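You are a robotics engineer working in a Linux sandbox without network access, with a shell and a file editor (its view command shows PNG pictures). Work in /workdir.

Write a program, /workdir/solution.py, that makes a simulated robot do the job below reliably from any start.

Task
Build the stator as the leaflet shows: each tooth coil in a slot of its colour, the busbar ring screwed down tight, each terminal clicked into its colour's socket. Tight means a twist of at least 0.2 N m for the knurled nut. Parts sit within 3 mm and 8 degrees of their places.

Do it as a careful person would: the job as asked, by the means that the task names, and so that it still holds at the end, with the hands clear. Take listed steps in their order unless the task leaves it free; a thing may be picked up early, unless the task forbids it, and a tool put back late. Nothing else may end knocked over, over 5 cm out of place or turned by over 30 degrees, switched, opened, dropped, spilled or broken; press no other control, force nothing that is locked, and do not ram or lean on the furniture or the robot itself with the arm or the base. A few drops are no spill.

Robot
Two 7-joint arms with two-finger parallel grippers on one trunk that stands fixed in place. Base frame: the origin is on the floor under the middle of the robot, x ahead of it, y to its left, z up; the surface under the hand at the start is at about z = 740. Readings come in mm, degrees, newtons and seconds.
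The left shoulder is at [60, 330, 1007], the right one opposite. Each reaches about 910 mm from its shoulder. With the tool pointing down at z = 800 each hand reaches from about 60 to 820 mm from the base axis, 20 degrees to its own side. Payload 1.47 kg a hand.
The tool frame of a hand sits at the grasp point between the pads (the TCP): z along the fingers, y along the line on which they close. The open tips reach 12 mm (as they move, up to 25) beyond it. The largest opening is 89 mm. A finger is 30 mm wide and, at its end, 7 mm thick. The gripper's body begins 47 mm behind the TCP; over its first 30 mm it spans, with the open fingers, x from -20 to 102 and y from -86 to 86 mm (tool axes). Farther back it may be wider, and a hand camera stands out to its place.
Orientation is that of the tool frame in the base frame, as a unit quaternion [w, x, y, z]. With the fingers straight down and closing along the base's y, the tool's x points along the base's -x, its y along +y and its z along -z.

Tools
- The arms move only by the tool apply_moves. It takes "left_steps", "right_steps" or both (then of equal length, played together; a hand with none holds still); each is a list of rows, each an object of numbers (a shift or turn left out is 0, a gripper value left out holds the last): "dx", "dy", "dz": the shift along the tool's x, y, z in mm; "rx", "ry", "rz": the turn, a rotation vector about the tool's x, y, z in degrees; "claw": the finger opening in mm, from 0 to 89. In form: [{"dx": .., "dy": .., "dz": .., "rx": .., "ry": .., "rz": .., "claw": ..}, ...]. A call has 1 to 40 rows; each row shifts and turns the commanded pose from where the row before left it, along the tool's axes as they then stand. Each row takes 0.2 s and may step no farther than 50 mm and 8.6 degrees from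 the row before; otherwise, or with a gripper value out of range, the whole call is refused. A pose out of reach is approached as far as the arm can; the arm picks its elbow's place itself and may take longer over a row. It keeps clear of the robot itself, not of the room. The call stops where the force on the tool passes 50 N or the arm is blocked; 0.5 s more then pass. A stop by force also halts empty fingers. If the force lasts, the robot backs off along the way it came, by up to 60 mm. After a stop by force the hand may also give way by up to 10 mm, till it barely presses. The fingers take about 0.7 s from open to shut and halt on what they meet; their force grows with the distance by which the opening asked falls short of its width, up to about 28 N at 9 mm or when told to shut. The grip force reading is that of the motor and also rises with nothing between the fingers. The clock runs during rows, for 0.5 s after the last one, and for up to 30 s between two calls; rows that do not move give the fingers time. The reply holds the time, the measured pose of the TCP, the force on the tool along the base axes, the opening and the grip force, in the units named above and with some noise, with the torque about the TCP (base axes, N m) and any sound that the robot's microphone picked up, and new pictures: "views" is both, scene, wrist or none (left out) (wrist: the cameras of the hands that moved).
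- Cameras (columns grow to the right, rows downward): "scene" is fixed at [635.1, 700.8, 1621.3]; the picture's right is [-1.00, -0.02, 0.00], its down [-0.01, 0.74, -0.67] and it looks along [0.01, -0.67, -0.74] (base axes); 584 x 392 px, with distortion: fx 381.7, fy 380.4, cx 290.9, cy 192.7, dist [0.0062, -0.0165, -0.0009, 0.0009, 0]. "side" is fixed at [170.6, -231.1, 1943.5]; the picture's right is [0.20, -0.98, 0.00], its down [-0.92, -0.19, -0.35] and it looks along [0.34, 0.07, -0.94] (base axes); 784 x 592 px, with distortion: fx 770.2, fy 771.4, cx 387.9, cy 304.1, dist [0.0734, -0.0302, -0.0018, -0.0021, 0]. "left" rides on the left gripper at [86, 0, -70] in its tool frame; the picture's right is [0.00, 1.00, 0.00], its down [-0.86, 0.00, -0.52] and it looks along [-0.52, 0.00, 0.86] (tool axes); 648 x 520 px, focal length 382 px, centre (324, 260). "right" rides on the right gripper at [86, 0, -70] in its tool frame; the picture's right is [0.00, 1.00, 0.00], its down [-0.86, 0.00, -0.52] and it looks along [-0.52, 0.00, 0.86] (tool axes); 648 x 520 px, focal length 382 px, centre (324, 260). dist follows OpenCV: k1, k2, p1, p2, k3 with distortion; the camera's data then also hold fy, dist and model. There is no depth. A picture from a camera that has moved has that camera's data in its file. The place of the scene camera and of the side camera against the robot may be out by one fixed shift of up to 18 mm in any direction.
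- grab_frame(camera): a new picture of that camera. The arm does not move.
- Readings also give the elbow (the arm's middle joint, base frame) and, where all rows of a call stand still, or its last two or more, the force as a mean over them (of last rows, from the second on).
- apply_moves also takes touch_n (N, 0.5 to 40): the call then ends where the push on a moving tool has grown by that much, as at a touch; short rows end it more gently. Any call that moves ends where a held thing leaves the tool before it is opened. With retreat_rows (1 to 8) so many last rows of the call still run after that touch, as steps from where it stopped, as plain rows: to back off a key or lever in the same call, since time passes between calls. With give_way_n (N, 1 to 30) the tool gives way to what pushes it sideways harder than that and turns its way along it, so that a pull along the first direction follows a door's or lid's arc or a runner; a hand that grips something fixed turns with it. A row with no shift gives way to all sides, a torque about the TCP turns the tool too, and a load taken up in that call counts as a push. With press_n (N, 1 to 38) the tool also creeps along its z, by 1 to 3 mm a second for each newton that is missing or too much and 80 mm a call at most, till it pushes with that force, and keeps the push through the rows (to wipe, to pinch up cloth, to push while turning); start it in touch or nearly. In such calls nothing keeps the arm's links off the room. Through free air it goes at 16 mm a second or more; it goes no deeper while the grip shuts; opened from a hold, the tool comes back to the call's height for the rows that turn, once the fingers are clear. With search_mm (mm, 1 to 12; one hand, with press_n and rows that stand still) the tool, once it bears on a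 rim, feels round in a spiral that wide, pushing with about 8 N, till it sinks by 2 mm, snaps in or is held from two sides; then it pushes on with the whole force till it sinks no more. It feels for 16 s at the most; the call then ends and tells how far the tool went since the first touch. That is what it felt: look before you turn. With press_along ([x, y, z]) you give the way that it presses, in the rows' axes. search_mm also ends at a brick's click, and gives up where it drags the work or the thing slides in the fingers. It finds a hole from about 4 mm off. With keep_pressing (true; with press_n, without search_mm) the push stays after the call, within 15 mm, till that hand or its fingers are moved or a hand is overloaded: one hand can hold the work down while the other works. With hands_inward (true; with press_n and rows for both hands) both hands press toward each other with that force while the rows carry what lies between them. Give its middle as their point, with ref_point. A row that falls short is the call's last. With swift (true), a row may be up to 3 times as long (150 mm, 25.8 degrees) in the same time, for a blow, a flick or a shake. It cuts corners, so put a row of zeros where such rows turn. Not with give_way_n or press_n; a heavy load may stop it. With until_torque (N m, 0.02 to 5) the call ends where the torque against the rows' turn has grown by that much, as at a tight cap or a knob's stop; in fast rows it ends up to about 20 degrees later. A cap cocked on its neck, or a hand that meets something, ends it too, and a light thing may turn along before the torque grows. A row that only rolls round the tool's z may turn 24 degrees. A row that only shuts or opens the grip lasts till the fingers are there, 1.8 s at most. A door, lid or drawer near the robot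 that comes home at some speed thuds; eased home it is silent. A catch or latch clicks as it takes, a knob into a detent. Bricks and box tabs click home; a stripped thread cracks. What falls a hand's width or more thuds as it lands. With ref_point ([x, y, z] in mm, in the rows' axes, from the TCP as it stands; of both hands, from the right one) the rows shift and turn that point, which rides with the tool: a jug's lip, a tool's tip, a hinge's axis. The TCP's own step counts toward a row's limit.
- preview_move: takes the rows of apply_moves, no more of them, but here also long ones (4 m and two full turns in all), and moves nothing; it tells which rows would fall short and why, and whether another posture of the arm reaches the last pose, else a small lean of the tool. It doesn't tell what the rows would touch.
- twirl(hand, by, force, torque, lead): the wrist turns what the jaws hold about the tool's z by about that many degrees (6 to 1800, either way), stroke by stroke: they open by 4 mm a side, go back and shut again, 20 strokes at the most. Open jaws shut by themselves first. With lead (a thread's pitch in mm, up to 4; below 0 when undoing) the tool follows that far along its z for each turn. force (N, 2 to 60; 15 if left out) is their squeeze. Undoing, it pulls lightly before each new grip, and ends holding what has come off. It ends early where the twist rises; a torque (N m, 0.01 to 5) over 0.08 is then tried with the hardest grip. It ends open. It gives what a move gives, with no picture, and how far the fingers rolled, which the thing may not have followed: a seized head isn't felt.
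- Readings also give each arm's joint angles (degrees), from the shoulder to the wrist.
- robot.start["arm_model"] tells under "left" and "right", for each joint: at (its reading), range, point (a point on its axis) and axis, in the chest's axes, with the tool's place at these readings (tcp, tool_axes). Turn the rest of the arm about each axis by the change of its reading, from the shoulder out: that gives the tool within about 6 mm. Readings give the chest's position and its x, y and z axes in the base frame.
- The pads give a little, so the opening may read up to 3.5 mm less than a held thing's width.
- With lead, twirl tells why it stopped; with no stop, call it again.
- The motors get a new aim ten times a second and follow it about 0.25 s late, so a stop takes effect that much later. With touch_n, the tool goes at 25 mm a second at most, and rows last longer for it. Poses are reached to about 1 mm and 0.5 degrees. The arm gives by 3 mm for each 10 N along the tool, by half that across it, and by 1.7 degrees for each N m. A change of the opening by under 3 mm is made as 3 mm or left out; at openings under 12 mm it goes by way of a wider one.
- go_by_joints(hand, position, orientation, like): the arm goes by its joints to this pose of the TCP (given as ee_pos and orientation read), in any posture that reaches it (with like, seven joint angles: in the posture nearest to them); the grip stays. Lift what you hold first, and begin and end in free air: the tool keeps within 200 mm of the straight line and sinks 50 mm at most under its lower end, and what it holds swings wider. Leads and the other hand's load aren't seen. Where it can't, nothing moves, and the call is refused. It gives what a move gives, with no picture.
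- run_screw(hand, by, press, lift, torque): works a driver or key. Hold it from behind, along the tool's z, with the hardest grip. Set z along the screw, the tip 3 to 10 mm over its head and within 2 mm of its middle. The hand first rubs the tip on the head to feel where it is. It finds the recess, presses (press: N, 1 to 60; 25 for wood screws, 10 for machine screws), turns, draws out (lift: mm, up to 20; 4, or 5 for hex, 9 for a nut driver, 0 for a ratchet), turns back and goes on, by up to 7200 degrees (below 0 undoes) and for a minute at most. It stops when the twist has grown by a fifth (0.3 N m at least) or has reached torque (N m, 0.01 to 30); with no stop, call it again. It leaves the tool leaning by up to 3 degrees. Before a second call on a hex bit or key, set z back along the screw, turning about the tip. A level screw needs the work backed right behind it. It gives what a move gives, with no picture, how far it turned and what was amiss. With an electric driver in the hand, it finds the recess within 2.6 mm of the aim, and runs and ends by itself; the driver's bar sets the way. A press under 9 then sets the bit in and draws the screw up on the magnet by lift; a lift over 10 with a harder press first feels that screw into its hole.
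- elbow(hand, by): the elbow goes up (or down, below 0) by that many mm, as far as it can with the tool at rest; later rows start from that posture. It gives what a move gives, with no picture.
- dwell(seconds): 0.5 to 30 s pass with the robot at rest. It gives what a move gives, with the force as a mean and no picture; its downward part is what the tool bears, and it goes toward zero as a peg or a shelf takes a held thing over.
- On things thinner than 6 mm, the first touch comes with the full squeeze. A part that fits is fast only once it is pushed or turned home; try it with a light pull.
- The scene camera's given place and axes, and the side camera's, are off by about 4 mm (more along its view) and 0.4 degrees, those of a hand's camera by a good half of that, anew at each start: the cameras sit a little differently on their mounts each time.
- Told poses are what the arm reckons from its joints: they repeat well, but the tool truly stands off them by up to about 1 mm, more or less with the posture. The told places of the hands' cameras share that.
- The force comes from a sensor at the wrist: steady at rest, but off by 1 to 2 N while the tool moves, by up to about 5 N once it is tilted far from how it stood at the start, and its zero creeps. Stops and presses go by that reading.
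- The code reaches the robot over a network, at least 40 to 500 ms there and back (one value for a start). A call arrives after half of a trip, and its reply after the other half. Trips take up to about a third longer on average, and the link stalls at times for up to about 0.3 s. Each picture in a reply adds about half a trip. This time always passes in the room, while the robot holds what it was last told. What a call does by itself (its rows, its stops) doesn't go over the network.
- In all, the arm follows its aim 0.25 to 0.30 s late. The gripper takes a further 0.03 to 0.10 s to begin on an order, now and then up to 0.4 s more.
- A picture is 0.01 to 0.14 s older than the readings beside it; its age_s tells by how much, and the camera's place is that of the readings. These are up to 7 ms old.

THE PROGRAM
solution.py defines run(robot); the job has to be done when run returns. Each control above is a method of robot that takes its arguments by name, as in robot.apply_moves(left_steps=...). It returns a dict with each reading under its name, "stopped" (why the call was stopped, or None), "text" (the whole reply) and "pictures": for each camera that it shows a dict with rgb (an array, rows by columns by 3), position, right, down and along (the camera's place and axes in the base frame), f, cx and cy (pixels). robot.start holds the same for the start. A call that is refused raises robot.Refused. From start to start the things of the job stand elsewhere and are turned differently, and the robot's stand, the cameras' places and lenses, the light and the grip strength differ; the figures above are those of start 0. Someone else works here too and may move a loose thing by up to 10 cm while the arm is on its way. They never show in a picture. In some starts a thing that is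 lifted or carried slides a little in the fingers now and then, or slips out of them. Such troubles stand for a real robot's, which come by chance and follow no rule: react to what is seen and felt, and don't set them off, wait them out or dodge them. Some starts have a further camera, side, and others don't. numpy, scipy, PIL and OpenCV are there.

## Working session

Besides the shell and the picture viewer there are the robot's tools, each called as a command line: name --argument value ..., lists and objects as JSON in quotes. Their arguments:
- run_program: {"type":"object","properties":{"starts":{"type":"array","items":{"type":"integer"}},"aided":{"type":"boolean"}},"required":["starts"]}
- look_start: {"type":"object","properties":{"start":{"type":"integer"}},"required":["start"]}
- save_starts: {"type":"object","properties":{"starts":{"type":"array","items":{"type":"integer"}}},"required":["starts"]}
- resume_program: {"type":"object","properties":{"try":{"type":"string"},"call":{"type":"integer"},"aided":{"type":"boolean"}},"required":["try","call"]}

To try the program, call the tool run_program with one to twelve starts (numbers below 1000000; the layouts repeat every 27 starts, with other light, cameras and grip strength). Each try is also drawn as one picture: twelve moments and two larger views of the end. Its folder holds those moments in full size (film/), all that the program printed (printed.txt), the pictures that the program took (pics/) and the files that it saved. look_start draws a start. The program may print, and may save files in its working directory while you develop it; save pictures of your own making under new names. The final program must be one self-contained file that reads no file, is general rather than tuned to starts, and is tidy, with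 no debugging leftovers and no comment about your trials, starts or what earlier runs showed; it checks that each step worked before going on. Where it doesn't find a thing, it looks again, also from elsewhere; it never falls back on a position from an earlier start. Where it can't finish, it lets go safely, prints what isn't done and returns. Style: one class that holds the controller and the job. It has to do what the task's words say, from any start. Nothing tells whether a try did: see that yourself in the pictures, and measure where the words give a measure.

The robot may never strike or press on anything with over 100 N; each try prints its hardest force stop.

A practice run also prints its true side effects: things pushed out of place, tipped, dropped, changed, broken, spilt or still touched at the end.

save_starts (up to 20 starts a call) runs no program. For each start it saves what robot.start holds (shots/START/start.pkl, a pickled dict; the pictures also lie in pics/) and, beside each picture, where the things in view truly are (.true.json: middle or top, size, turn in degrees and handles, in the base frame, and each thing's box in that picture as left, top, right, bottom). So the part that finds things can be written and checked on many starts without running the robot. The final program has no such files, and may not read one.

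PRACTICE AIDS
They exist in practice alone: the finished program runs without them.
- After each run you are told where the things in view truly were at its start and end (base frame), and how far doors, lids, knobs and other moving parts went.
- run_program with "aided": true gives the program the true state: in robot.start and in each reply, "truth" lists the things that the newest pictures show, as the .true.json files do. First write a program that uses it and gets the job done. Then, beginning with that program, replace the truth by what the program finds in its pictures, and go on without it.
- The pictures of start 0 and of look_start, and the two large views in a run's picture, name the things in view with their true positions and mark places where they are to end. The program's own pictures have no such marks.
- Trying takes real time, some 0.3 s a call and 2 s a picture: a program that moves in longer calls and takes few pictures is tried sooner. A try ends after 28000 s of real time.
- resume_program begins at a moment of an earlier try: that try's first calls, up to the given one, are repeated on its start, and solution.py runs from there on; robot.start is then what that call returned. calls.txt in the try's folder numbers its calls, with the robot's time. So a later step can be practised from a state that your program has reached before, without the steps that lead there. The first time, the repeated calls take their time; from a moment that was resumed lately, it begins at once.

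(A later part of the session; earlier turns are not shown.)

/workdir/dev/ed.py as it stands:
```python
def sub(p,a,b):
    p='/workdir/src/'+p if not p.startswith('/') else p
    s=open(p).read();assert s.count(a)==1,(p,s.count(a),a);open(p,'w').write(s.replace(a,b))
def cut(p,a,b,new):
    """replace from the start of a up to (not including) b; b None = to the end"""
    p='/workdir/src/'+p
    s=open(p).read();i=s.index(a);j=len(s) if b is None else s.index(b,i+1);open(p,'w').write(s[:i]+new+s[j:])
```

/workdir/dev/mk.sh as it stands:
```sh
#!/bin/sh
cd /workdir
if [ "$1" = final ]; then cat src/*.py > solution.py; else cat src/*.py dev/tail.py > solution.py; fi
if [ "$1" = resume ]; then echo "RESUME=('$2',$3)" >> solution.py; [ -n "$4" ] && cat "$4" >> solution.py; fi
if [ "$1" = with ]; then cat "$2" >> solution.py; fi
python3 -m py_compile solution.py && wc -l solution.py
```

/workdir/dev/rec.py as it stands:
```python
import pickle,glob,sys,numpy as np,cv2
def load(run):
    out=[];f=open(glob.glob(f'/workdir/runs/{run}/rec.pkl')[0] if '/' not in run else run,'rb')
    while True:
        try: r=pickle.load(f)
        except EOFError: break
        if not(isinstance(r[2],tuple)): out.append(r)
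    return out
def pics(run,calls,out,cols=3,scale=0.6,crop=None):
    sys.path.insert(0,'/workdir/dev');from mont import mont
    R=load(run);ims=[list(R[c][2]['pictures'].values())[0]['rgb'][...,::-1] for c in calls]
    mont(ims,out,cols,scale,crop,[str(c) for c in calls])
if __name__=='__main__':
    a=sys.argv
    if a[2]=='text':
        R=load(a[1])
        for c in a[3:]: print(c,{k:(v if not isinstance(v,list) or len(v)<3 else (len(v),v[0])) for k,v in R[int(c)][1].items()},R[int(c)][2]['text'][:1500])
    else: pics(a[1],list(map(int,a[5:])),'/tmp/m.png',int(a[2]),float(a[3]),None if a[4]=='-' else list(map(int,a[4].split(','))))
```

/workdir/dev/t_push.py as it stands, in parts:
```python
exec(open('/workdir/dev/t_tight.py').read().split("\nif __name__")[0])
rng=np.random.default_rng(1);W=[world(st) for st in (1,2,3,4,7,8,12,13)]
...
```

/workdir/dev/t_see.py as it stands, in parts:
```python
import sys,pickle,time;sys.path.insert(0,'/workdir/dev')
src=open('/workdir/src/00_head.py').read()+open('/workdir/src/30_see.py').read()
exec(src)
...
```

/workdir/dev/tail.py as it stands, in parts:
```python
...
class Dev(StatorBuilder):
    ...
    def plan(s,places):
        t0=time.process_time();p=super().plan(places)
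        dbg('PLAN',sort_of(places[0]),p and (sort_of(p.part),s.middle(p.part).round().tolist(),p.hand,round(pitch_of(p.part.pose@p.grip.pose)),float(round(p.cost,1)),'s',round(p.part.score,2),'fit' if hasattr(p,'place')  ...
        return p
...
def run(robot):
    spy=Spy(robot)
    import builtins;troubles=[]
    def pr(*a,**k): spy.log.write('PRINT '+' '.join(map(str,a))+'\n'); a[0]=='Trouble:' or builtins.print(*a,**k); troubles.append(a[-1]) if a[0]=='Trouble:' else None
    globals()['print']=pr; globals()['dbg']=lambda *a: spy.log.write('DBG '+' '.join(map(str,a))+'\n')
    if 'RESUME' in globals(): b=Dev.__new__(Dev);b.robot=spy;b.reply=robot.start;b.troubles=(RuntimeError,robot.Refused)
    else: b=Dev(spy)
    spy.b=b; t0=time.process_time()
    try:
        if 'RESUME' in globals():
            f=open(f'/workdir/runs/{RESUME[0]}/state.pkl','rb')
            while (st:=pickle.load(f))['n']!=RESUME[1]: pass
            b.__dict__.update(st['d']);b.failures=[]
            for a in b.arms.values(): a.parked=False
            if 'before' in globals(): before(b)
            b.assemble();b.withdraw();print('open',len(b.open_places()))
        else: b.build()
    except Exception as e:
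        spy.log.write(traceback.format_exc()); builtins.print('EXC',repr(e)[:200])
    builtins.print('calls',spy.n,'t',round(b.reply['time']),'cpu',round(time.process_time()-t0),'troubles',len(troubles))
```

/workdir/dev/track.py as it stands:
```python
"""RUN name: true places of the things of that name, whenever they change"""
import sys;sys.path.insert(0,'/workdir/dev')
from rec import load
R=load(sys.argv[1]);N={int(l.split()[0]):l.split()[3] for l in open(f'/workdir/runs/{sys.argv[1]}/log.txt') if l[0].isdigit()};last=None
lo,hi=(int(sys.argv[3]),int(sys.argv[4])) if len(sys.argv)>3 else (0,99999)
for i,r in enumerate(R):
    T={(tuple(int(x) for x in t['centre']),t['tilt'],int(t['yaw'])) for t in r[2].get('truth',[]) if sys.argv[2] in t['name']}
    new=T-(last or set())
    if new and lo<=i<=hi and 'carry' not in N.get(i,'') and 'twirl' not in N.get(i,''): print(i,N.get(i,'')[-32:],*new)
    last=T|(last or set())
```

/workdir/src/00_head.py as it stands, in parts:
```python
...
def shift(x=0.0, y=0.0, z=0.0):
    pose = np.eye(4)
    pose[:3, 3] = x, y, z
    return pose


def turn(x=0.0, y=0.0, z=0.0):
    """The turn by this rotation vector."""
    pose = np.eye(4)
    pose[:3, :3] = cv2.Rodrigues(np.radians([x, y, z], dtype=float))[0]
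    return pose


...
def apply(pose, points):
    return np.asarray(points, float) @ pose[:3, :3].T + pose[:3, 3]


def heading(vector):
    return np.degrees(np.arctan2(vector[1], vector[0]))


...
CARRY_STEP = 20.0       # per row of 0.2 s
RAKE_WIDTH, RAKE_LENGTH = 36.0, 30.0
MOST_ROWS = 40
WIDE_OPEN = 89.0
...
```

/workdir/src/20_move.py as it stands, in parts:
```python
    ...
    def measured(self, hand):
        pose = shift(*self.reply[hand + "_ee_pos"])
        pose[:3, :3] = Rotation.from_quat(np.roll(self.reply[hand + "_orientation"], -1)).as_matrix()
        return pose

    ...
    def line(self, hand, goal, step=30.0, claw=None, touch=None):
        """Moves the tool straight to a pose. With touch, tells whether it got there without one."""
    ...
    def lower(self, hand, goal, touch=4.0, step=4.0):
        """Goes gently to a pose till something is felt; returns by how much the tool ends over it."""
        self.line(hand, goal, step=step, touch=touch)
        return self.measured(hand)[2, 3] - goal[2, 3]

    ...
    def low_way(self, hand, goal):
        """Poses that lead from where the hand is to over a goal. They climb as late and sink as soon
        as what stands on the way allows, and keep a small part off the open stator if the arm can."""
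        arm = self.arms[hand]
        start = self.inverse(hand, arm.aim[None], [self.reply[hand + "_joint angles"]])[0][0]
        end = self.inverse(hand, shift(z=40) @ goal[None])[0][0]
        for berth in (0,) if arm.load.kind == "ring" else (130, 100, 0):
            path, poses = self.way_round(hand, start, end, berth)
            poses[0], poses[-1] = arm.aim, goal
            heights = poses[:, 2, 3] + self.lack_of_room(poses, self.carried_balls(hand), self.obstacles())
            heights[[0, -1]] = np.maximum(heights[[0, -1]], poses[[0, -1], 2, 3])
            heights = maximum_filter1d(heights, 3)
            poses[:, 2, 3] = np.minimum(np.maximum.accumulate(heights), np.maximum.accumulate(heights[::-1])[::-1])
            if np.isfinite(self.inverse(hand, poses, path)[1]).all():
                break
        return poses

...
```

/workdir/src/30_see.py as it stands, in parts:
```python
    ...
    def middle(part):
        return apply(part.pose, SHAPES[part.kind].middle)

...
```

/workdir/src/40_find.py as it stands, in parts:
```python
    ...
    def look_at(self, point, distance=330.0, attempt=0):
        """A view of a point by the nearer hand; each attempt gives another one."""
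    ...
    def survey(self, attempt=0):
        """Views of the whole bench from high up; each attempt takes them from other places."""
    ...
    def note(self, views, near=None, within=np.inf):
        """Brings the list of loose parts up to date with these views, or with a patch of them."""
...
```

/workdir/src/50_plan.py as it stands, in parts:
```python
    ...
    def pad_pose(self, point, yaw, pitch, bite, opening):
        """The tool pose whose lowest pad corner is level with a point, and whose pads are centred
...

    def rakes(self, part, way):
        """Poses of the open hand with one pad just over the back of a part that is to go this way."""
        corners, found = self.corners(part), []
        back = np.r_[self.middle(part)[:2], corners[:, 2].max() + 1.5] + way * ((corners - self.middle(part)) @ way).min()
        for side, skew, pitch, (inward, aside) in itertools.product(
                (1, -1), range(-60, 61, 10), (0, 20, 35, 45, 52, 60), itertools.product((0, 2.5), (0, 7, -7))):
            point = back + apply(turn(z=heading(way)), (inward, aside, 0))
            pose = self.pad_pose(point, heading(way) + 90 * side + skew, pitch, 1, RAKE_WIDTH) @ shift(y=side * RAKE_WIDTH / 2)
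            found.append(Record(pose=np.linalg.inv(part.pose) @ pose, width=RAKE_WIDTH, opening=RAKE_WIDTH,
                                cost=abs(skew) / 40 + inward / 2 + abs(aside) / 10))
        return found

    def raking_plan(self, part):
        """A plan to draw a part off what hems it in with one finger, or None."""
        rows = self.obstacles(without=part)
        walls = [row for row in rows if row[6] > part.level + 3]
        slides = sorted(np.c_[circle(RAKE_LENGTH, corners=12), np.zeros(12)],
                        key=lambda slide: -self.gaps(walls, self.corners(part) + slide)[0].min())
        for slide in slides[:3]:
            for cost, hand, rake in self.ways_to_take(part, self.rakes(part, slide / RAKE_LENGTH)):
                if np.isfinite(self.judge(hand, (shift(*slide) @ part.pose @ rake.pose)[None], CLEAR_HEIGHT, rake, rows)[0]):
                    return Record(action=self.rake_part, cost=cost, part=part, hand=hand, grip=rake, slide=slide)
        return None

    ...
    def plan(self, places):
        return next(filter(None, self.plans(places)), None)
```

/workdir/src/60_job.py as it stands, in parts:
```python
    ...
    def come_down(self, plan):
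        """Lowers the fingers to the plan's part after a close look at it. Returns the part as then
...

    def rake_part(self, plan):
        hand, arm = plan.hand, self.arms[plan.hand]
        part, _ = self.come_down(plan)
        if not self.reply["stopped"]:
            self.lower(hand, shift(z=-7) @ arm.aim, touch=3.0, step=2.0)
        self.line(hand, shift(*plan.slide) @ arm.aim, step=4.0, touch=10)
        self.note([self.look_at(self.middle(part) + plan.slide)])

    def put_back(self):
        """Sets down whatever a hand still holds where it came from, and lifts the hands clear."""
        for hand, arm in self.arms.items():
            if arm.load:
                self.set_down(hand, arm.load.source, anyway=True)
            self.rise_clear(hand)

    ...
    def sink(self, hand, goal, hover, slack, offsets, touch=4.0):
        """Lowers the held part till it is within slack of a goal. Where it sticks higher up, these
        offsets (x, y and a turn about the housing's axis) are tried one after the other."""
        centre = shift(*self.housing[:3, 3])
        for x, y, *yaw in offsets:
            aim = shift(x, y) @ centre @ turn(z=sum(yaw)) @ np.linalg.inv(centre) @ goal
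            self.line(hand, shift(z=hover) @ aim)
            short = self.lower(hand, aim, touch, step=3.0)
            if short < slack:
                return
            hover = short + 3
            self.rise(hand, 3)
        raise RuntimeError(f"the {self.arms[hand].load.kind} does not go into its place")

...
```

```bash
cd /workdir && cat > /tmp/e.py <<'EOF'
import sys;sys.path.insert(0,'/workdir/dev')
from ed import *
sub('/workdir/dev/tail.py',"""            while (st:=pickle.load(f))['n']!=RESUME[1]: pass
            b.__dict__.update(st['d']);b.failures=[]
            for a in b.arms.values(): a.parked=False
""","""            try:
                while (nx:=pickle.load(f))['n']<=RESUME[1]: st=nx
            except EOFError: pass
            b.__dict__.update(st['d']);b.failures=[]
            for h,a in b.arms.items():
                a.parked=False
                if st['n']!=RESUME[1]: a.aim=b.measured(h);a.load=None
            if st['n']!=RESUME[1]: b.note(b.survey(0))
""")
sub('/workdir/dev/tail.py',"'fit' if hasattr(p,'place') else (","'fit' if hasattr(p,'place') else ('rake',p.slide.round().tolist()) if hasattr(p,'slide') else (")
EOF
python3 /tmp/e.py && dev/mk.sh resume 026_start101 425
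```

```text
1701 solution.py
```

resume_program --try "026_start101" --call 425 --aided true

```text
start 101: the program ran to its end; ended at 1255 s after 64 calls; force stops 0; side effects: none; picture: runs/031_start101/film.png
truly, at the start (base frame, mm): red tooth coil middle [509.0, 193.0, 771.0], turned 152.0 degrees; yellow tooth coil middle [437.0, -374.0, 771.0], turned -70.0 degrees; blue tooth coil middle [874.0, 279.0, 771.0], turned -16.0 degrees; red tooth coil middle [743.0, -123.0, 771.0], turned -34.0 degrees; yellow tooth coil middle [781.0, 225.0, 771.0], turned -133.0 degrees; blue tooth coil middle [635.0, 227.0, 771.0], turned -157.0 degrees; red tooth coil middle [503.0, 248.0, 771.0], turned 40.0 degrees; yellow tooth coil middle [464.0, 478.0, 771.0], turned -42.0 degrees; blue tooth coil middle [559.0, -254.0, 771.0], turned 11.0 degrees; busbar ring middle [718.0, -334.0, 746.0], turned -91.0 degrees; knurled nut middle [733.0, 417.0, 747.0], turned 164.0 degrees; knurled nut middle [572.0, 494.0, 747.0], turned 129.0 degrees; red terminal middle [790.0, 338.0, 747.0], turned 148.0 degrees; yellow terminal middle [767.0, 135.0, 747.0], turned -80.0 degrees; blue terminal middle [672.0, 164.0, 747.0], turned 35.0 degrees; terminal holder middle [715.0, 260.0, 747.0], turned -90.0 degrees
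truly, at the end (base frame, mm): red tooth coil middle [557.0, -40.0, 785.0], turned -120.0 degrees; yellow tooth coil middle [588.0, -45.0, 785.0], turned -79.0 degrees; blue tooth coil middle [588.0, 46.0, 785.0], turned 82.0 degrees; red tooth coil middle [557.0, 40.0, 785.0], turned 120.0 degrees; yellow tooth coil middle [616.0, 29.0, 785.0], turned 42.0 degrees; blue tooth coil middle [537.0, -16.0, 785.0], turned -160.0 degrees; red tooth coil middle [627.0, 0.0, 785.0], turned 0.0 degrees; yellow tooth coil middle [537.0, 16.0, 785.0], turned 160.0 degrees; blue tooth coil middle [616.0, -30.0, 785.0], turned -40.0 degrees; busbar ring middle [593.0, -5.0, 822.0], turned -90.0 degrees; knurled nut middle [580.0, -100.0, 835.0], turned 99.0 degrees; knurled nut middle [580.0, 90.0, 835.0], turned 54.0 degrees; red terminal middle [652.0, 32.0, 835.0], turned -34.0 degrees; yellow terminal middle [652.0, 0.0, 835.0], turned 74.0 degrees; blue terminal middle [652.0, -32.0, 835.0], turned -114.0 degrees
open 0
calls 64 t 1255 cpu 4 troubles 0
```

```bash
cd /workdir && grep -E "PLAN|rake_part" runs/031_start101/log.txt | cut -c1-170; python3 dev/track.py 031_start101 "red terminal" | cut -c1-120 | head -12; grep -n -B1 -A0 -E "insert_terminal" runs/026_start107/log.txt | sed -n '1,400p' | grep -E "lower|DROOP" | cut -c1-150 | sed -n '5,30p'
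```

```text
DBG PLAN ('terminal', 'red') (('terminal', 'red'), [809.0, 67.0, 746.0], 'left', 52, 2.2, 's', np.float64(0.9), ('rake', [-30.0, 0.0, 0.0])) missing {} n 1 cpu 0.7
21 t=1175 R rake_part>approach>work_with>park>travel>swing n=0 p=[378.8, -560.6, 1086.6] F=[-1.3, -0.3, -0.9] w=88.4  
22 t=1178 L rake_part>approach>travel>swing n=0 p=[796.3, 66.5, 908.0] F=[0.9, -0.4, -0.8] w=88.7  
23 t=1180 L rake_part>approach>line n=2 p=[796.0, 65.7, 847.7] F=[0.6, -0.3, -0.6] w=88.7  
24 t=1181 L rake_part>look_again>look_again>snap n=1 p=[796.1, 65.8, 847.8] F=[0.5, -0.3, -0.6] w=88.7  
25 t=1183 L rake_part>line n=1 p=[797.4, 64.2, 848.2] F=[0.5, -0.6, -0.4] w=35.7  
26 t=1184 L rake_part>line n=2 p=[797.8, 64.6, 793.1] F=[0.8, -0.2, 0.1] w=35.7  
27 t=1185 L rake_part>lower>line n=3 p=[797.4, 64.2, 782.0] F=[0.4, -0.2, 0.2] w=35.7  
28 t=1186 L rake_part>lower>line n=4 p=[797.1, 64.1, 780.1] F=[-0.5, -0.3, 0.0] w=35.1 STOP  the force on the tool changed by  
29 t=1189 L rake_part>line n=8 p=[767.3, 64.1, 780.5] F=[0.0, -0.1, 0.1] w=35.7  
30 t=1190 L rake_part>look_at>look_from>travel>rise_clear>rise>line n=4 p=[767.5, 63.7, 892.9] F=[0.6, -0.2, 0.0] w=35.7  
31 t=1193 L rake_part>look_at>look_from>travel>swing n=0 p=[747.7, 75.4, 971.8] F=[0.3, 0.1, -0.3] w=35.7  
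32 t=1195 L rake_part>look_at>look_from>set_claw n=1 p=[747.8, 75.2, 971.1] F=[0.3, 0.0, -0.5] w=88.7  
33 t=1196 L rake_part>look_at>look_from>snap n=1 p=[747.7, 75.2, 971.0] F=[0.5, -0.1, -0.6] w=88.7  
DBG PLAN ('terminal', 'red') (('terminal', 'red'), [806.0, 65.0, 746.0], 'left', 46, 8.2, 's', np.float64(0.93), ('to', [660.0, -216.0])) missing {} n 1 cpu 0.2
DBG PLAN ('terminal', 'red') (('terminal', 'red'), [660.0, -200.0, 746.0], 'right', 55, 1.9, 's', 1.0, 'fit') missing {} n 1 cpu 0.0
0  ((810, 66, 747), 90, 179)
29 rake_part>line ((806, 66, 747), 90, -1)
40 move_part>pick>set_claw ((806, 66, 747), 90, 0)
41 move_part>pick>rise>line ((806, 66, 760), 90, 0)
43 move_part>set_down>lower>line ((660, -199, 762), 90, 2)
44 move_part>set_down>lower>line ((660, -199, 748), 90, 2)
45 ve_part>set_down>let_go>set_claw ((660, -199, 747), 90, 1)
55 pick>set_claw ((659, -199, 747), 90, 1)
56 pick>rise>line ((660, -199, 759), 90, 0)
59 insert_terminal>sink>line ((651, 34, 855), 0, -34)
60 insert_terminal>sink>lower>line ((651, 33, 838), 1, -34)
61 insert_terminal>lower>line ((652, 32, 835), 1, -34)
543:495 t=1403 L insert_terminal>sink>lower>line n=6 p=[662.5, 218.9, 865.9] F=[0.6, -0.4, -0.2] w=14.8 STOP  the force on the tool changed by  
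546:498 t=1406 L insert_terminal>sink>lower>line n=3 p=[664.1, 218.6, 867.3] F=[0.8, 0.0, 0.6] w=14.8 STOP  the force on the tool changed by  
549:501 t=1410 L insert_terminal>sink>lower>line n=4 p=[662.8, 219.8, 866.6] F=[0.2, -0.7, -0.4] w=14.8 STOP  the force on the tool changed by  
552:504 t=1414 L insert_terminal>sink>lower>line n=4 p=[661.8, 219.6, 864.6] F=[0.2, -0.2, -0.4] w=14.8 STOP  the force on the tool changed by  
555:507 t=1417 L insert_terminal>sink>lower>line n=3 p=[661.4, 219.1, 864.1] F=[0.6, -0.1, -0.4] w=14.8 STOP  the force on the tool changed by  
558:510 t=1421 L insert_terminal>sink>lower>line n=3 p=[661.7, 218.9, 864.3] F=[0.7, 0.0, -0.6] w=14.8 STOP  the force on the tool changed by  
561:513 t=1424 L insert_terminal>sink>lower>line n=3 p=[663.0, 217.8, 866.4] F=[0.2, 0.5, -0.2] w=14.8 STOP  the force on the tool changed by  
564:516 t=1428 L insert_terminal>sink>lower>line n=4 p=[664.7, 220.7, 867.3] F=[0.5, 0.0, 0.5] w=14.8 STOP  the force on the tool changed by  
567:519 t=1431 L insert_terminal>sink>lower>line n=4 p=[663.0, 221.7, 867.5] F=[0.4, -0.3, -0.2] w=14.8 STOP  the force on the tool changed by  
570:522 t=1435 L insert_terminal>sink>lower>line n=4 p=[660.6, 219.4, 866.0] F=[1.4, -0.5, -0.2] w=14.8 STOP  the force on the tool changed by  
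573:525 t=1439 L insert_terminal>sink>lower>line n=3 p=[660.5, 218.4, 864.7] F=[0.6, 0.2, -0.3] w=14.8 STOP  the force on the tool changed by  
576:528 t=1442 L insert_terminal>sink>lower>line n=3 p=[662.5, 217.3, 867.1] F=[0.6, 0.1, -0.3] w=14.8 STOP  the force on the tool changed by  
579:531 t=1446 L insert_terminal>sink>lower>line n=4 p=[664.7, 218.0, 867.4] F=[0.2, 0.1, 0.4] w=14.8 STOP  the force on the tool changed by  
582:534 t=1449 L insert_terminal>sink>lower>line n=4 p=[665.7, 219.6, 867.3] F=[0.5, -0.5, 0.3] w=14.8 STOP  the force on the tool changed by  
585:537 t=1453 L insert_terminal>sink>lower>line n=4 p=[664.2, 221.9, 867.2] F=[0.4, 0.0, 0.3] w=14.8 STOP  the force on the tool changed by  
588:540 t=1456 L insert_terminal>sink>lower>line n=4 p=[661.7, 221.5, 867.2] F=[0.5, -0.2, 0.1] w=14.8 STOP  the force on the tool changed by  
591:543 t=1460 L insert_terminal>sink>lower>line n=4 p=[660.6, 219.0, 865.3] F=[0.6, -0.2, -0.2] w=14.8 STOP  the force on the tool changed by  
594:546 t=1464 L insert_terminal>sink>lower>line n=3 p=[661.3, 217.2, 865.9] F=[0.6, 0.2, -0.1] w=14.8 STOP  the force on the tool changed by  
597:549 t=1467 L insert_terminal>sink>lower>line n=3 p=[664.2, 216.8, 867.2] F=[0.4, -0.3, 0.1] w=14.8 STOP  the force on the tool changed by  
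665-DBG DROOP 5 terminal yellow ([0.5, -0.2, 1.4], 'yaw', None, 'tilt', 0)
667:611 t=1577 L insert_terminal>sink>lower>line n=6 p=[661.6, 219.2, 859.8] F=[0.5, -0.2, -0.2] w=14.8  
668:612 t=1580 L insert_terminal>lower>line n=13 p=[661.7, 218.8, 856.4] F=[-1.3, 0.2, 0.8] w=14.8 STOP  the force on the tool changed by  heard: snap
702-DBG DROOP -10 terminal red ([0.6, -0.9, 0.3], 'yaw', None, 'tilt', 1)
704:645 t=1637 L insert_terminal>sink>lower>line n=6 p=[651.8, 253.7, 860.4] F=[-0.1, -0.3, -0.2] w=14.8  
705:646 t=1640 L insert_terminal>lower>line n=13 p=[651.6, 254.0, 856.9] F=[-0.9, 0.4, -1.5] w=14.8 STOP  the force on the tool changed by  heard: sna
```

```bash
cd /workdir && cat > /tmp/e.py <<'EOF'
import sys;sys.path.insert(0,'/workdir/dev')
from ed import *
cut('50_plan.py','    def rakes(self, part, way):','    def raking_plan(','''    def rakes(self, part, way):
        """Poses of the open hand with one pad behind and a little over a part that is to go this way."""
        corners, found = self.corners(part), []
        frame = shift(*self.middle(part)[:2], corners[:, 2].max() + RAKE_DEPTH / 2) @ turn(z=heading(way))
        back = ((corners - self.middle(part)) @ way).min()
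        for side, skew, pitch, gap, aside in itertools.product(
                (1, -1), range(-60, 61, 10), (0, 20, 35, 45, 52, 60), (4, 2, 0, -2), (0, 6, -6)):
            pad = self.pad_pose(apply(frame, (back - gap, aside, 0)), heading(way) + 90 * side + skew, pitch, 1, RAKE_WIDTH)
            found.append(Record(pose=np.linalg.inv(part.pose) @ pad @ shift(y=side * RAKE_WIDTH / 2), width=RAKE_WIDTH,
                                opening=RAKE_WIDTH, cost=abs(skew) / 40 - gap / 2 + abs(aside) / 10))
        return found

''')
cut('60_job.py','    def rake_part(self, plan):','    def put_back(self):','''    def rake_part(self, plan):
        """Feels its way down behind a part with one finger, along what slopes there, and draws it out."""
        hand, arm = plan.hand, self.arms[plan.hand]
        part, _ = self.come_down(plan)
        deepest = shift(z=-RAKE_DEPTH) @ part.pose @ plan.grip.pose
        short = self.lower(hand, deepest, touch=3.0, step=2.0)
        self.lower(hand, shift(*plan.slide / RAKE_LENGTH * short * 0.7) @ deepest, touch=8.0, step=2.0)
        self.line(hand, shift(*plan.slide) @ arm.aim, step=4.0, touch=15)
        self.note([self.look_at(self.middle(part) + plan.slide)])

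''')
sub('00_head.py','RAKE_WIDTH, RAKE_LENGTH = 36.0, 30.0\n','RAKE_WIDTH, RAKE_DEPTH, RAKE_LENGTH = 36.0, 18.0, 30.0\n')
EOF
python3 /tmp/e.py && dev/mk.sh resume 026_start101 425;  grep -E "DROOP|PLAN \('term" runs/026_start107/log.txt | cut -c1-170;  python3 - <<'EOF'
import sys;sys.path.insert(0,'/workdir/dev')
from rec import *
R=load('026_start107')
for i in (492,493,494,495,498,504,507,510,522,525,543,609,610,611,612):
    print(i,[(t['name'][:4],t['centre'],t['tilt']) for t in R[i][2]['truth'] if t['name'] in('yellow terminal','busbar ring')],R[i][2]['left_ee_pos'],R[i][2]['stopped'] and R[i][2]['stopped'][:110])
EOF
```

```text
1703 solution.py
DBG PLAN ('terminal', 'blue') (('terminal', 'blue'), [607.0, 586.0, 747.0], 'left', 0, 2.4, 's', np.float64(0.86), ('to', [615.0, 416.0])) missing {} n 3 cpu 0.5
DBG PLAN ('terminal', 'blue') (('terminal', 'blue'), [615.0, 400.0, 747.0], 'left', 55, 1.6, 's', 1.0, 'fit') missing {} n 3 cpu 0.0
DBG DROOP -5 terminal blue ([0.7, -0.9, -0.7], 'yaw', None, 'tilt', 1)
DBG PLAN ('terminal', 'yellow') (('terminal', 'yellow'), [822.0, 461.0, 747.0], 'left', -24, 4.7, 's', np.float64(0.94), ('to', [578.0, 486.0])) missing {} n 2 cpu 0.3
DBG PLAN ('terminal', 'yellow') (('terminal', 'yellow'), [570.0, 500.0, 747.0], 'left', 55, 1.9, 's', 1.0, 'fit') missing {} n 2 cpu 0.0
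DBG DROOP -5 terminal yellow ([1.1, -0.2, 0.9], 'yaw', None, 'tilt', 0)
DBG PLAN ('terminal', 'yellow') (('terminal', 'yellow'), [570.0, 494.0, 747.0], 'left', 55, 1.9, 's', np.float64(0.88), 'fit') missing {} n 2 cpu 0.0
DBG PLAN ('terminal', 'yellow') (('terminal', 'yellow'), [566.0, 497.0, 747.0], 'left', 55, 2.9, 's', np.float64(0.94), 'fit') missing {} n 2 cpu 0.0
DBG PLAN ('terminal', 'yellow') (('terminal', 'yellow'), [565.0, 461.0, 747.0], 'left', 0, 2.4, 's', np.float64(0.89), ('to', [623.0, 486.0])) missing {} n 2 cpu 0.5
DBG PLAN ('terminal', 'yellow') (('terminal', 'yellow'), [615.0, 500.0, 747.0], 'left', 55, 1.8, 's', 1.0, 'fit') missing {} n 2 cpu 0.0
DBG DROOP 5 terminal yellow ([0.5, -0.2, 1.4], 'yaw', None, 'tilt', 0)
DBG PLAN ('terminal', 'red') (('terminal', 'red'), [777.0, 181.0, 747.0], 'left', 12, 3.2, 's', np.float64(0.86), ('to', [742.0, 264.0])) missing {} n 1 cpu 0.3
DBG PLAN ('terminal', 'red') (('terminal', 'red'), [750.0, 250.0, 747.0], 'left', 55, 1.6, 's', 1.0, 'fit') missing {} n 1 cpu 0.0
DBG DROOP -10 terminal red ([0.6, -0.9, 0.3], 'yaw', None, 'tilt', 1)
492 [('busb', [593.0, 196.0, 822.0], 0), ('yell', [654.0, 202.0, 876.0], 0)] [662.7, 219.5, 898.0] None
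493 [('busb', [593.0, 196.0, 822.0], 0), ('yell', [653.0, 201.0, 875.0], 0)] [662.2, 219.1, 897.7] None
494 [('busb', [593.0, 196.0, 822.0], 0), ('yell', [653.0, 201.0, 855.0], 0)] [662.3, 218.8, 876.6] None
495 [('busb', [593.0, 196.0, 822.0], 0), ('yell', [653.0, 201.0, 844.0], 2)] [662.5, 218.9, 865.9] stopped in row 6 (left hand): the force on the tool changed by as much as was asked; the commanded pose now li
498 [('busb', [593.0, 196.0, 822.0], 0), ('yell', [655.0, 201.0, 845.0], 2)] [664.1, 218.6, 867.3] stopped in row 3 (left hand): the force on the tool changed by as much as was asked; the commanded pose now li
504 [('busb', [593.0, 196.0, 822.0], 0), ('yell', [652.0, 202.0, 843.0], 3)] [661.8, 219.6, 864.6] stopped in row 4 (left hand): the force on the tool changed by as much as was asked; the commanded pose now li
507 [('busb', [593.0, 196.0, 822.0], 0), ('yell', [652.0, 201.0, 842.0], 3)] [661.4, 219.1, 864.1] stopped in row 3 (left hand): the force on the tool changed by as much as was asked; the commanded pose now li
510 [('busb', [593.0, 196.0, 822.0], 0), ('yell', [652.0, 201.0, 842.0], 2)] [661.7, 218.9, 864.3] stopped in row 3 (left hand): the force on the tool changed by as much as was asked; the commanded pose now li
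522 [('busb', [593.0, 196.0, 822.0], 0), ('yell', [651.0, 202.0, 844.0], 2)] [660.6, 219.4, 866.0] stopped in row 4 (left hand): the force on the tool changed by as much as was asked; the commanded pose now li
525 [('busb', [593.0, 196.0, 822.0], 0), ('yell', [652.0, 201.0, 843.0], 0)] [660.5, 218.4, 864.7] stopped in row 3 (left hand): the force on the tool changed by as much as was asked; the commanded pose now li
543 [('busb', [593.0, 196.0, 822.0], 0), ('yell', [651.0, 201.0, 843.0], 1)] [660.6, 219.0, 865.3] stopped in row 4 (left hand): the force on the tool changed by as much as was asked; the commanded pose now li
609 [('busb', [593.0, 196.0, 822.0], 0), ('yell', [652.0, 201.0, 875.0], 0)] [661.7, 219.2, 897.2] None
610 [('busb', [593.0, 196.0, 822.0], 0), ('yell', [653.0, 201.0, 854.0], 0)] [662.1, 219.3, 876.7] None
611 [('busb', [593.0, 196.0, 822.0], 0), ('yell', [652.0, 201.0, 837.0], 0)] [661.6, 219.2, 859.8] None
612 [('busb', [593.0, 196.0, 822.0], 0), ('yell', [652.0, 201.0, 835.0], 0)] [661.7, 218.8, 856.4] stopped in row 10 (left hand): the force on the tool changed by as much as was asked; the commanded pose now l
```

resume_program --try "026_start101" --call 425 --aided true

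```text
start 101: the program ran to its end; ended at 1262 s after 70 calls; force stops 0; side effects: none; picture: runs/032_start101/film.png
truly, at the start (base frame, mm): red tooth coil middle [509.0, 193.0, 771.0], turned 152.0 degrees; yellow tooth coil middle [437.0, -374.0, 771.0], turned -70.0 degrees; blue tooth coil middle [874.0, 279.0, 771.0], turned -16.0 degrees; red tooth coil middle [743.0, -123.0, 771.0], turned -34.0 degrees; yellow tooth coil middle [781.0, 225.0, 771.0], turned -133.0 degrees; blue tooth coil middle [635.0, 227.0, 771.0], turned -157.0 degrees; red tooth coil middle [503.0, 248.0, 771.0], turned 40.0 degrees; yellow tooth coil middle [464.0, 478.0, 771.0], turned -42.0 degrees; blue tooth coil middle [559.0, -254.0, 771.0], turned 11.0 degrees; busbar ring middle [718.0, -334.0, 746.0], turned -91.0 degrees; knurled nut middle [733.0, 417.0, 747.0], turned 164.0 degrees; knurled nut middle [572.0, 494.0, 747.0], turned 129.0 degrees; red terminal middle [790.0, 338.0, 747.0], turned 148.0 degrees; yellow terminal middle [767.0, 135.0, 747.0], turned -80.0 degrees; blue terminal middle [672.0, 164.0, 747.0], turned 35.0 degrees; terminal holder middle [715.0, 260.0, 747.0], turned -90.0 degrees
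truly, at the end (base frame, mm): red tooth coil middle [557.0, -40.0, 785.0], turned -120.0 degrees; yellow tooth coil middle [588.0, -45.0, 785.0], turned -79.0 degrees; blue tooth coil middle [588.0, 46.0, 785.0], turned 82.0 degrees; red tooth coil middle [557.0, 40.0, 785.0], turned 120.0 degrees; yellow tooth coil middle [616.0, 29.0, 785.0], turned 42.0 degrees; blue tooth coil middle [537.0, -16.0, 785.0], turned -160.0 degrees; red tooth coil middle [627.0, 0.0, 785.0], turned 0.0 degrees; yellow tooth coil middle [537.0, 16.0, 785.0], turned 160.0 degrees; blue tooth coil middle [616.0, -30.0, 785.0], turned -40.0 degrees; busbar ring middle [593.0, -5.0, 822.0], turned -90.0 degrees; knurled nut middle [580.0, -100.0, 835.0], turned 99.0 degrees; knurled nut middle [580.0, 90.0, 835.0], turned 54.0 degrees; red terminal middle [652.0, 32.0, 835.0], turned 125.0 degrees; yellow terminal middle [652.0, 0.0, 835.0], turned 74.0 degrees; blue terminal middle [652.0, -32.0, 835.0], turned -114.0 degrees
open 0
calls 70 t 1262 cpu 6 troubles 1
```

```bash
cd /workdir && grep -E "PLAN|rake_part>l|PRINT" runs/032_start101/log.txt | cut -c1-170; python3 dev/track.py 032_start101 "red terminal" | cut -c1-120 | head -8; python3 - <<'EOF'
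import sys;sys.path.insert(0,'/workdir/dev')
from rec import *
for run in ('026_start107','026_start105','026_start100','026_start109','026_start108','026_start106','026_start104','026_start103','026_start102','026_start101'):
  R=load(run);N={int(l.split()[0]):l.split()[3] for l in open(f'runs/{run}/log.txt') if l[0].isdigit()};o=[]
  for i,n in N.items():
    if n=='insert_terminal>sink>lower>line' and N[i-2].endswith('snap'):
        T=[t for t in R[i-1][2]['truth'] if 'terminal' in t['name'] and t['centre'][2]>845];ring=[t for t in R[i-1][2]['truth'] if 'ring' in t['name']]
        if T and ring:
            sock=np.array(ring[0]['centre'][:2])+(58.6,4.5+{'red':32,'yel':0,'blu':-32}[T[0]['name'][:3]]);o.append(((T[0]['centre'][:2]-sock).round(1).tolist(),'STOP' if R[i][2]['stopped'] else 'in'))
  print(run,o)
EOF
```

```text
DBG PLAN ('terminal', 'red') (('terminal', 'red'), [809.0, 67.0, 746.0], 'left', 60, 0.0, 's', np.float64(0.9), ('rake', [-30.0, 0.0, 0.0])) missing {} n 1 cpu 0.9
25 t=1182 L rake_part>look_again>look_again>snap n=1 p=[799.2, 72.2, 884.1] F=[0.2, -0.2, -0.1] w=88.7  
PRINT Trouble: the chosen grip does not reach the terminal
DBG PLAN ('terminal', 'red') (('terminal', 'red'), [810.0, 65.0, 746.0], 'left', 52, 1.0, 's', np.float64(0.92), ('rake', [-30.0, 0.0, 0.0])) missing {} n 1 cpu 1.0
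28 t=1187 L rake_part>look_again>look_again>snap n=1 p=[799.7, 67.6, 870.7] F=[0.1, 0.1, 0.0] w=88.7  
29 t=1189 L rake_part>line n=1 p=[799.7, 67.6, 870.8] F=[0.2, 0.1, -0.2] w=35.7  
30 t=1190 L rake_part>line n=3 p=[799.9, 67.8, 792.0] F=[0.2, -0.1, -0.6] w=35.7  
31 t=1191 L rake_part>lower>line n=1 p=[800.0, 67.6, 790.3] F=[0.3, 0.1, -0.3] w=35.7  
32 t=1193 L rake_part>lower>line n=9 p=[799.6, 67.7, 785.2] F=[-0.1, -0.3, -0.1] w=35.7 STOP  the force on the tool changed by  
33 t=1196 L rake_part>lower>line n=9 p=[792.5, 67.4, 777.4] F=[2.2, -0.6, 4.6] w=36.0  
34 t=1198 L rake_part>line n=8 p=[761.0, 68.6, 775.7] F=[-1.9, 1.0, 4.0] w=36.0  
35 t=1200 L rake_part>look_at>look_from>travel>rise_clear>rise>line n=4 p=[760.3, 68.5, 892.2] F=[0.0, 0.1, 0.1] w=35.7  
36 t=1202 L rake_part>look_at>look_from>travel>swing n=0 p=[746.1, 77.5, 922.5] F=[0.2, -0.2, -0.4] w=35.7  
37 t=1203 L rake_part>look_at>look_from>travel>swing n=0 p=[747.3, 75.4, 971.6] F=[-0.1, -0.1, 0.1] w=35.7  
38 t=1205 L rake_part>look_at>look_from>set_claw n=1 p=[747.0, 75.1, 971.3] F=[0.3, -0.1, -0.1] w=88.7  
39 t=1206 L rake_part>look_at>look_from>snap n=1 p=[747.0, 75.1, 971.3] F=[0.3, -0.3, 0.1] w=88.7  
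DBG PLAN ('terminal', 'red') (('terminal', 'red'), [795.0, 65.0, 746.0], 'left', 24, 5.3, 's', np.float64(0.93), ('to', [599.0, 250.0])) missing {} n 1 cpu 0.3
DBG PLAN ('terminal', 'red') (('terminal', 'red'), [615.0, 250.0, 746.0], 'right', 55, 1.8, 's', 1.0, 'fit') missing {} n 1 cpu 0.0
PRINT open 0
0  ((810, 66, 747), 90, 179)
33 rake_part>lower>line ((808, 66, 747), 90, -179)
34 rake_part>line ((788, 66, 747), 90, -1)
35 from>travel>rise_clear>rise>line ((794, 65, 748), 90, -4)
46 move_part>pick>set_claw ((794, 65, 748), 89, -3)
47 move_part>pick>rise>line ((794, 65, 760), 89, -3)
49 move_part>set_down>lower>line ((616, 250, 763), 89, -88)
50 move_part>set_down>lower>line ((616, 250, 748), 89, -88)
026_start107 [([0.4, -0.5], 'in'), ([1.4, 0.5], 'STOP'), ([1.4, 0.5], 'in'), ([0.4, -0.5], 'in')]
026_start105 [([0.4, -0.5], 'in'), ([-0.6, 2.5], 'STOP'), ([0.4, 1.5], 'STOP')]
026_start100 [([-0.6, 0.5], 'STOP'), ([0.4, 0.5], 'in'), ([-0.6, 0.5], 'in')]
026_start109 [([-0.6, 0.5], 'in'), ([0.4, 1.5], 'STOP'), ([-0.6, 1.5], 'in')]
026_start108 [([-0.6, 0.5], 'in'), ([0.4, 0.5], 'in'), ([0.4, 2.5], 'STOP')]
026_start106 [([0.4, 1.5], 'in'), ([0.4, -0.5], 'in'), ([0.4, 0.5], 'in')]
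026_start104 [([-0.6, -0.5], 'in'), ([0.4, 1.5], 'in'), ([0.4, 0.5], 'in')]
026_start103 [([0.4, 0.5], 'in'), ([1.4, -1.5], 'in'), ([0.4, 0.5], 'in')]
026_start102 []
026_start101 [([0.4, -0.5], 'in'), ([0.4, 1.5], 'STOP')]
```

```bash
cd /workdir && cat > /tmp/e.py <<'EOF'
import sys;sys.path.insert(0,'/workdir/dev')
from ed import *
sub('60_job.py','''            short = self.lower(hand, aim, touch, step=3.0)
''','''            short = self.lower(hand, aim, touch, step=3.0)
            if slack <= short < slack + 2.2:    # caught askew in the mouth, which a firmer push rights
                short = self.lower(hand, aim, touch + 6, step=2.0)
''')
sub('20_move.py','(130, 100, 0)','(130, 100, 75, 0)')
EOF
python3 /tmp/e.py && dev/mk.sh && python3 dev/t_close.py 026 2>&1 | tail -12 | cut -c1-150
```

```text
1704 solution.py
BAD 026_start104 217 blue tooth coil [-0.5  3.  -1. ] 0 0.76 90
coil 106 mean [0.02 0.09 0.11 0.87] sd [0.59 0.62 0.42 0.03] min 0.81
ring 16 mean [-0.09 -0.28 -0.01  0.88] sd [0.64 0.37 0.35 0.02] min 0.83
nut 18 mean [-0.17  0.25  0.    0.97] sd [0.52 0.47 0.   0.01] min 0.95
terminal 49 mean [0.17 0.03 0.11 0.94] sd [0.72 0.59 0.4  0.01] min 0.91
coil_lying 26 mean [-0.8  -0.01  0.    0.78] sd [0.37 0.41 0.   0.03] min 0.71
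103
```

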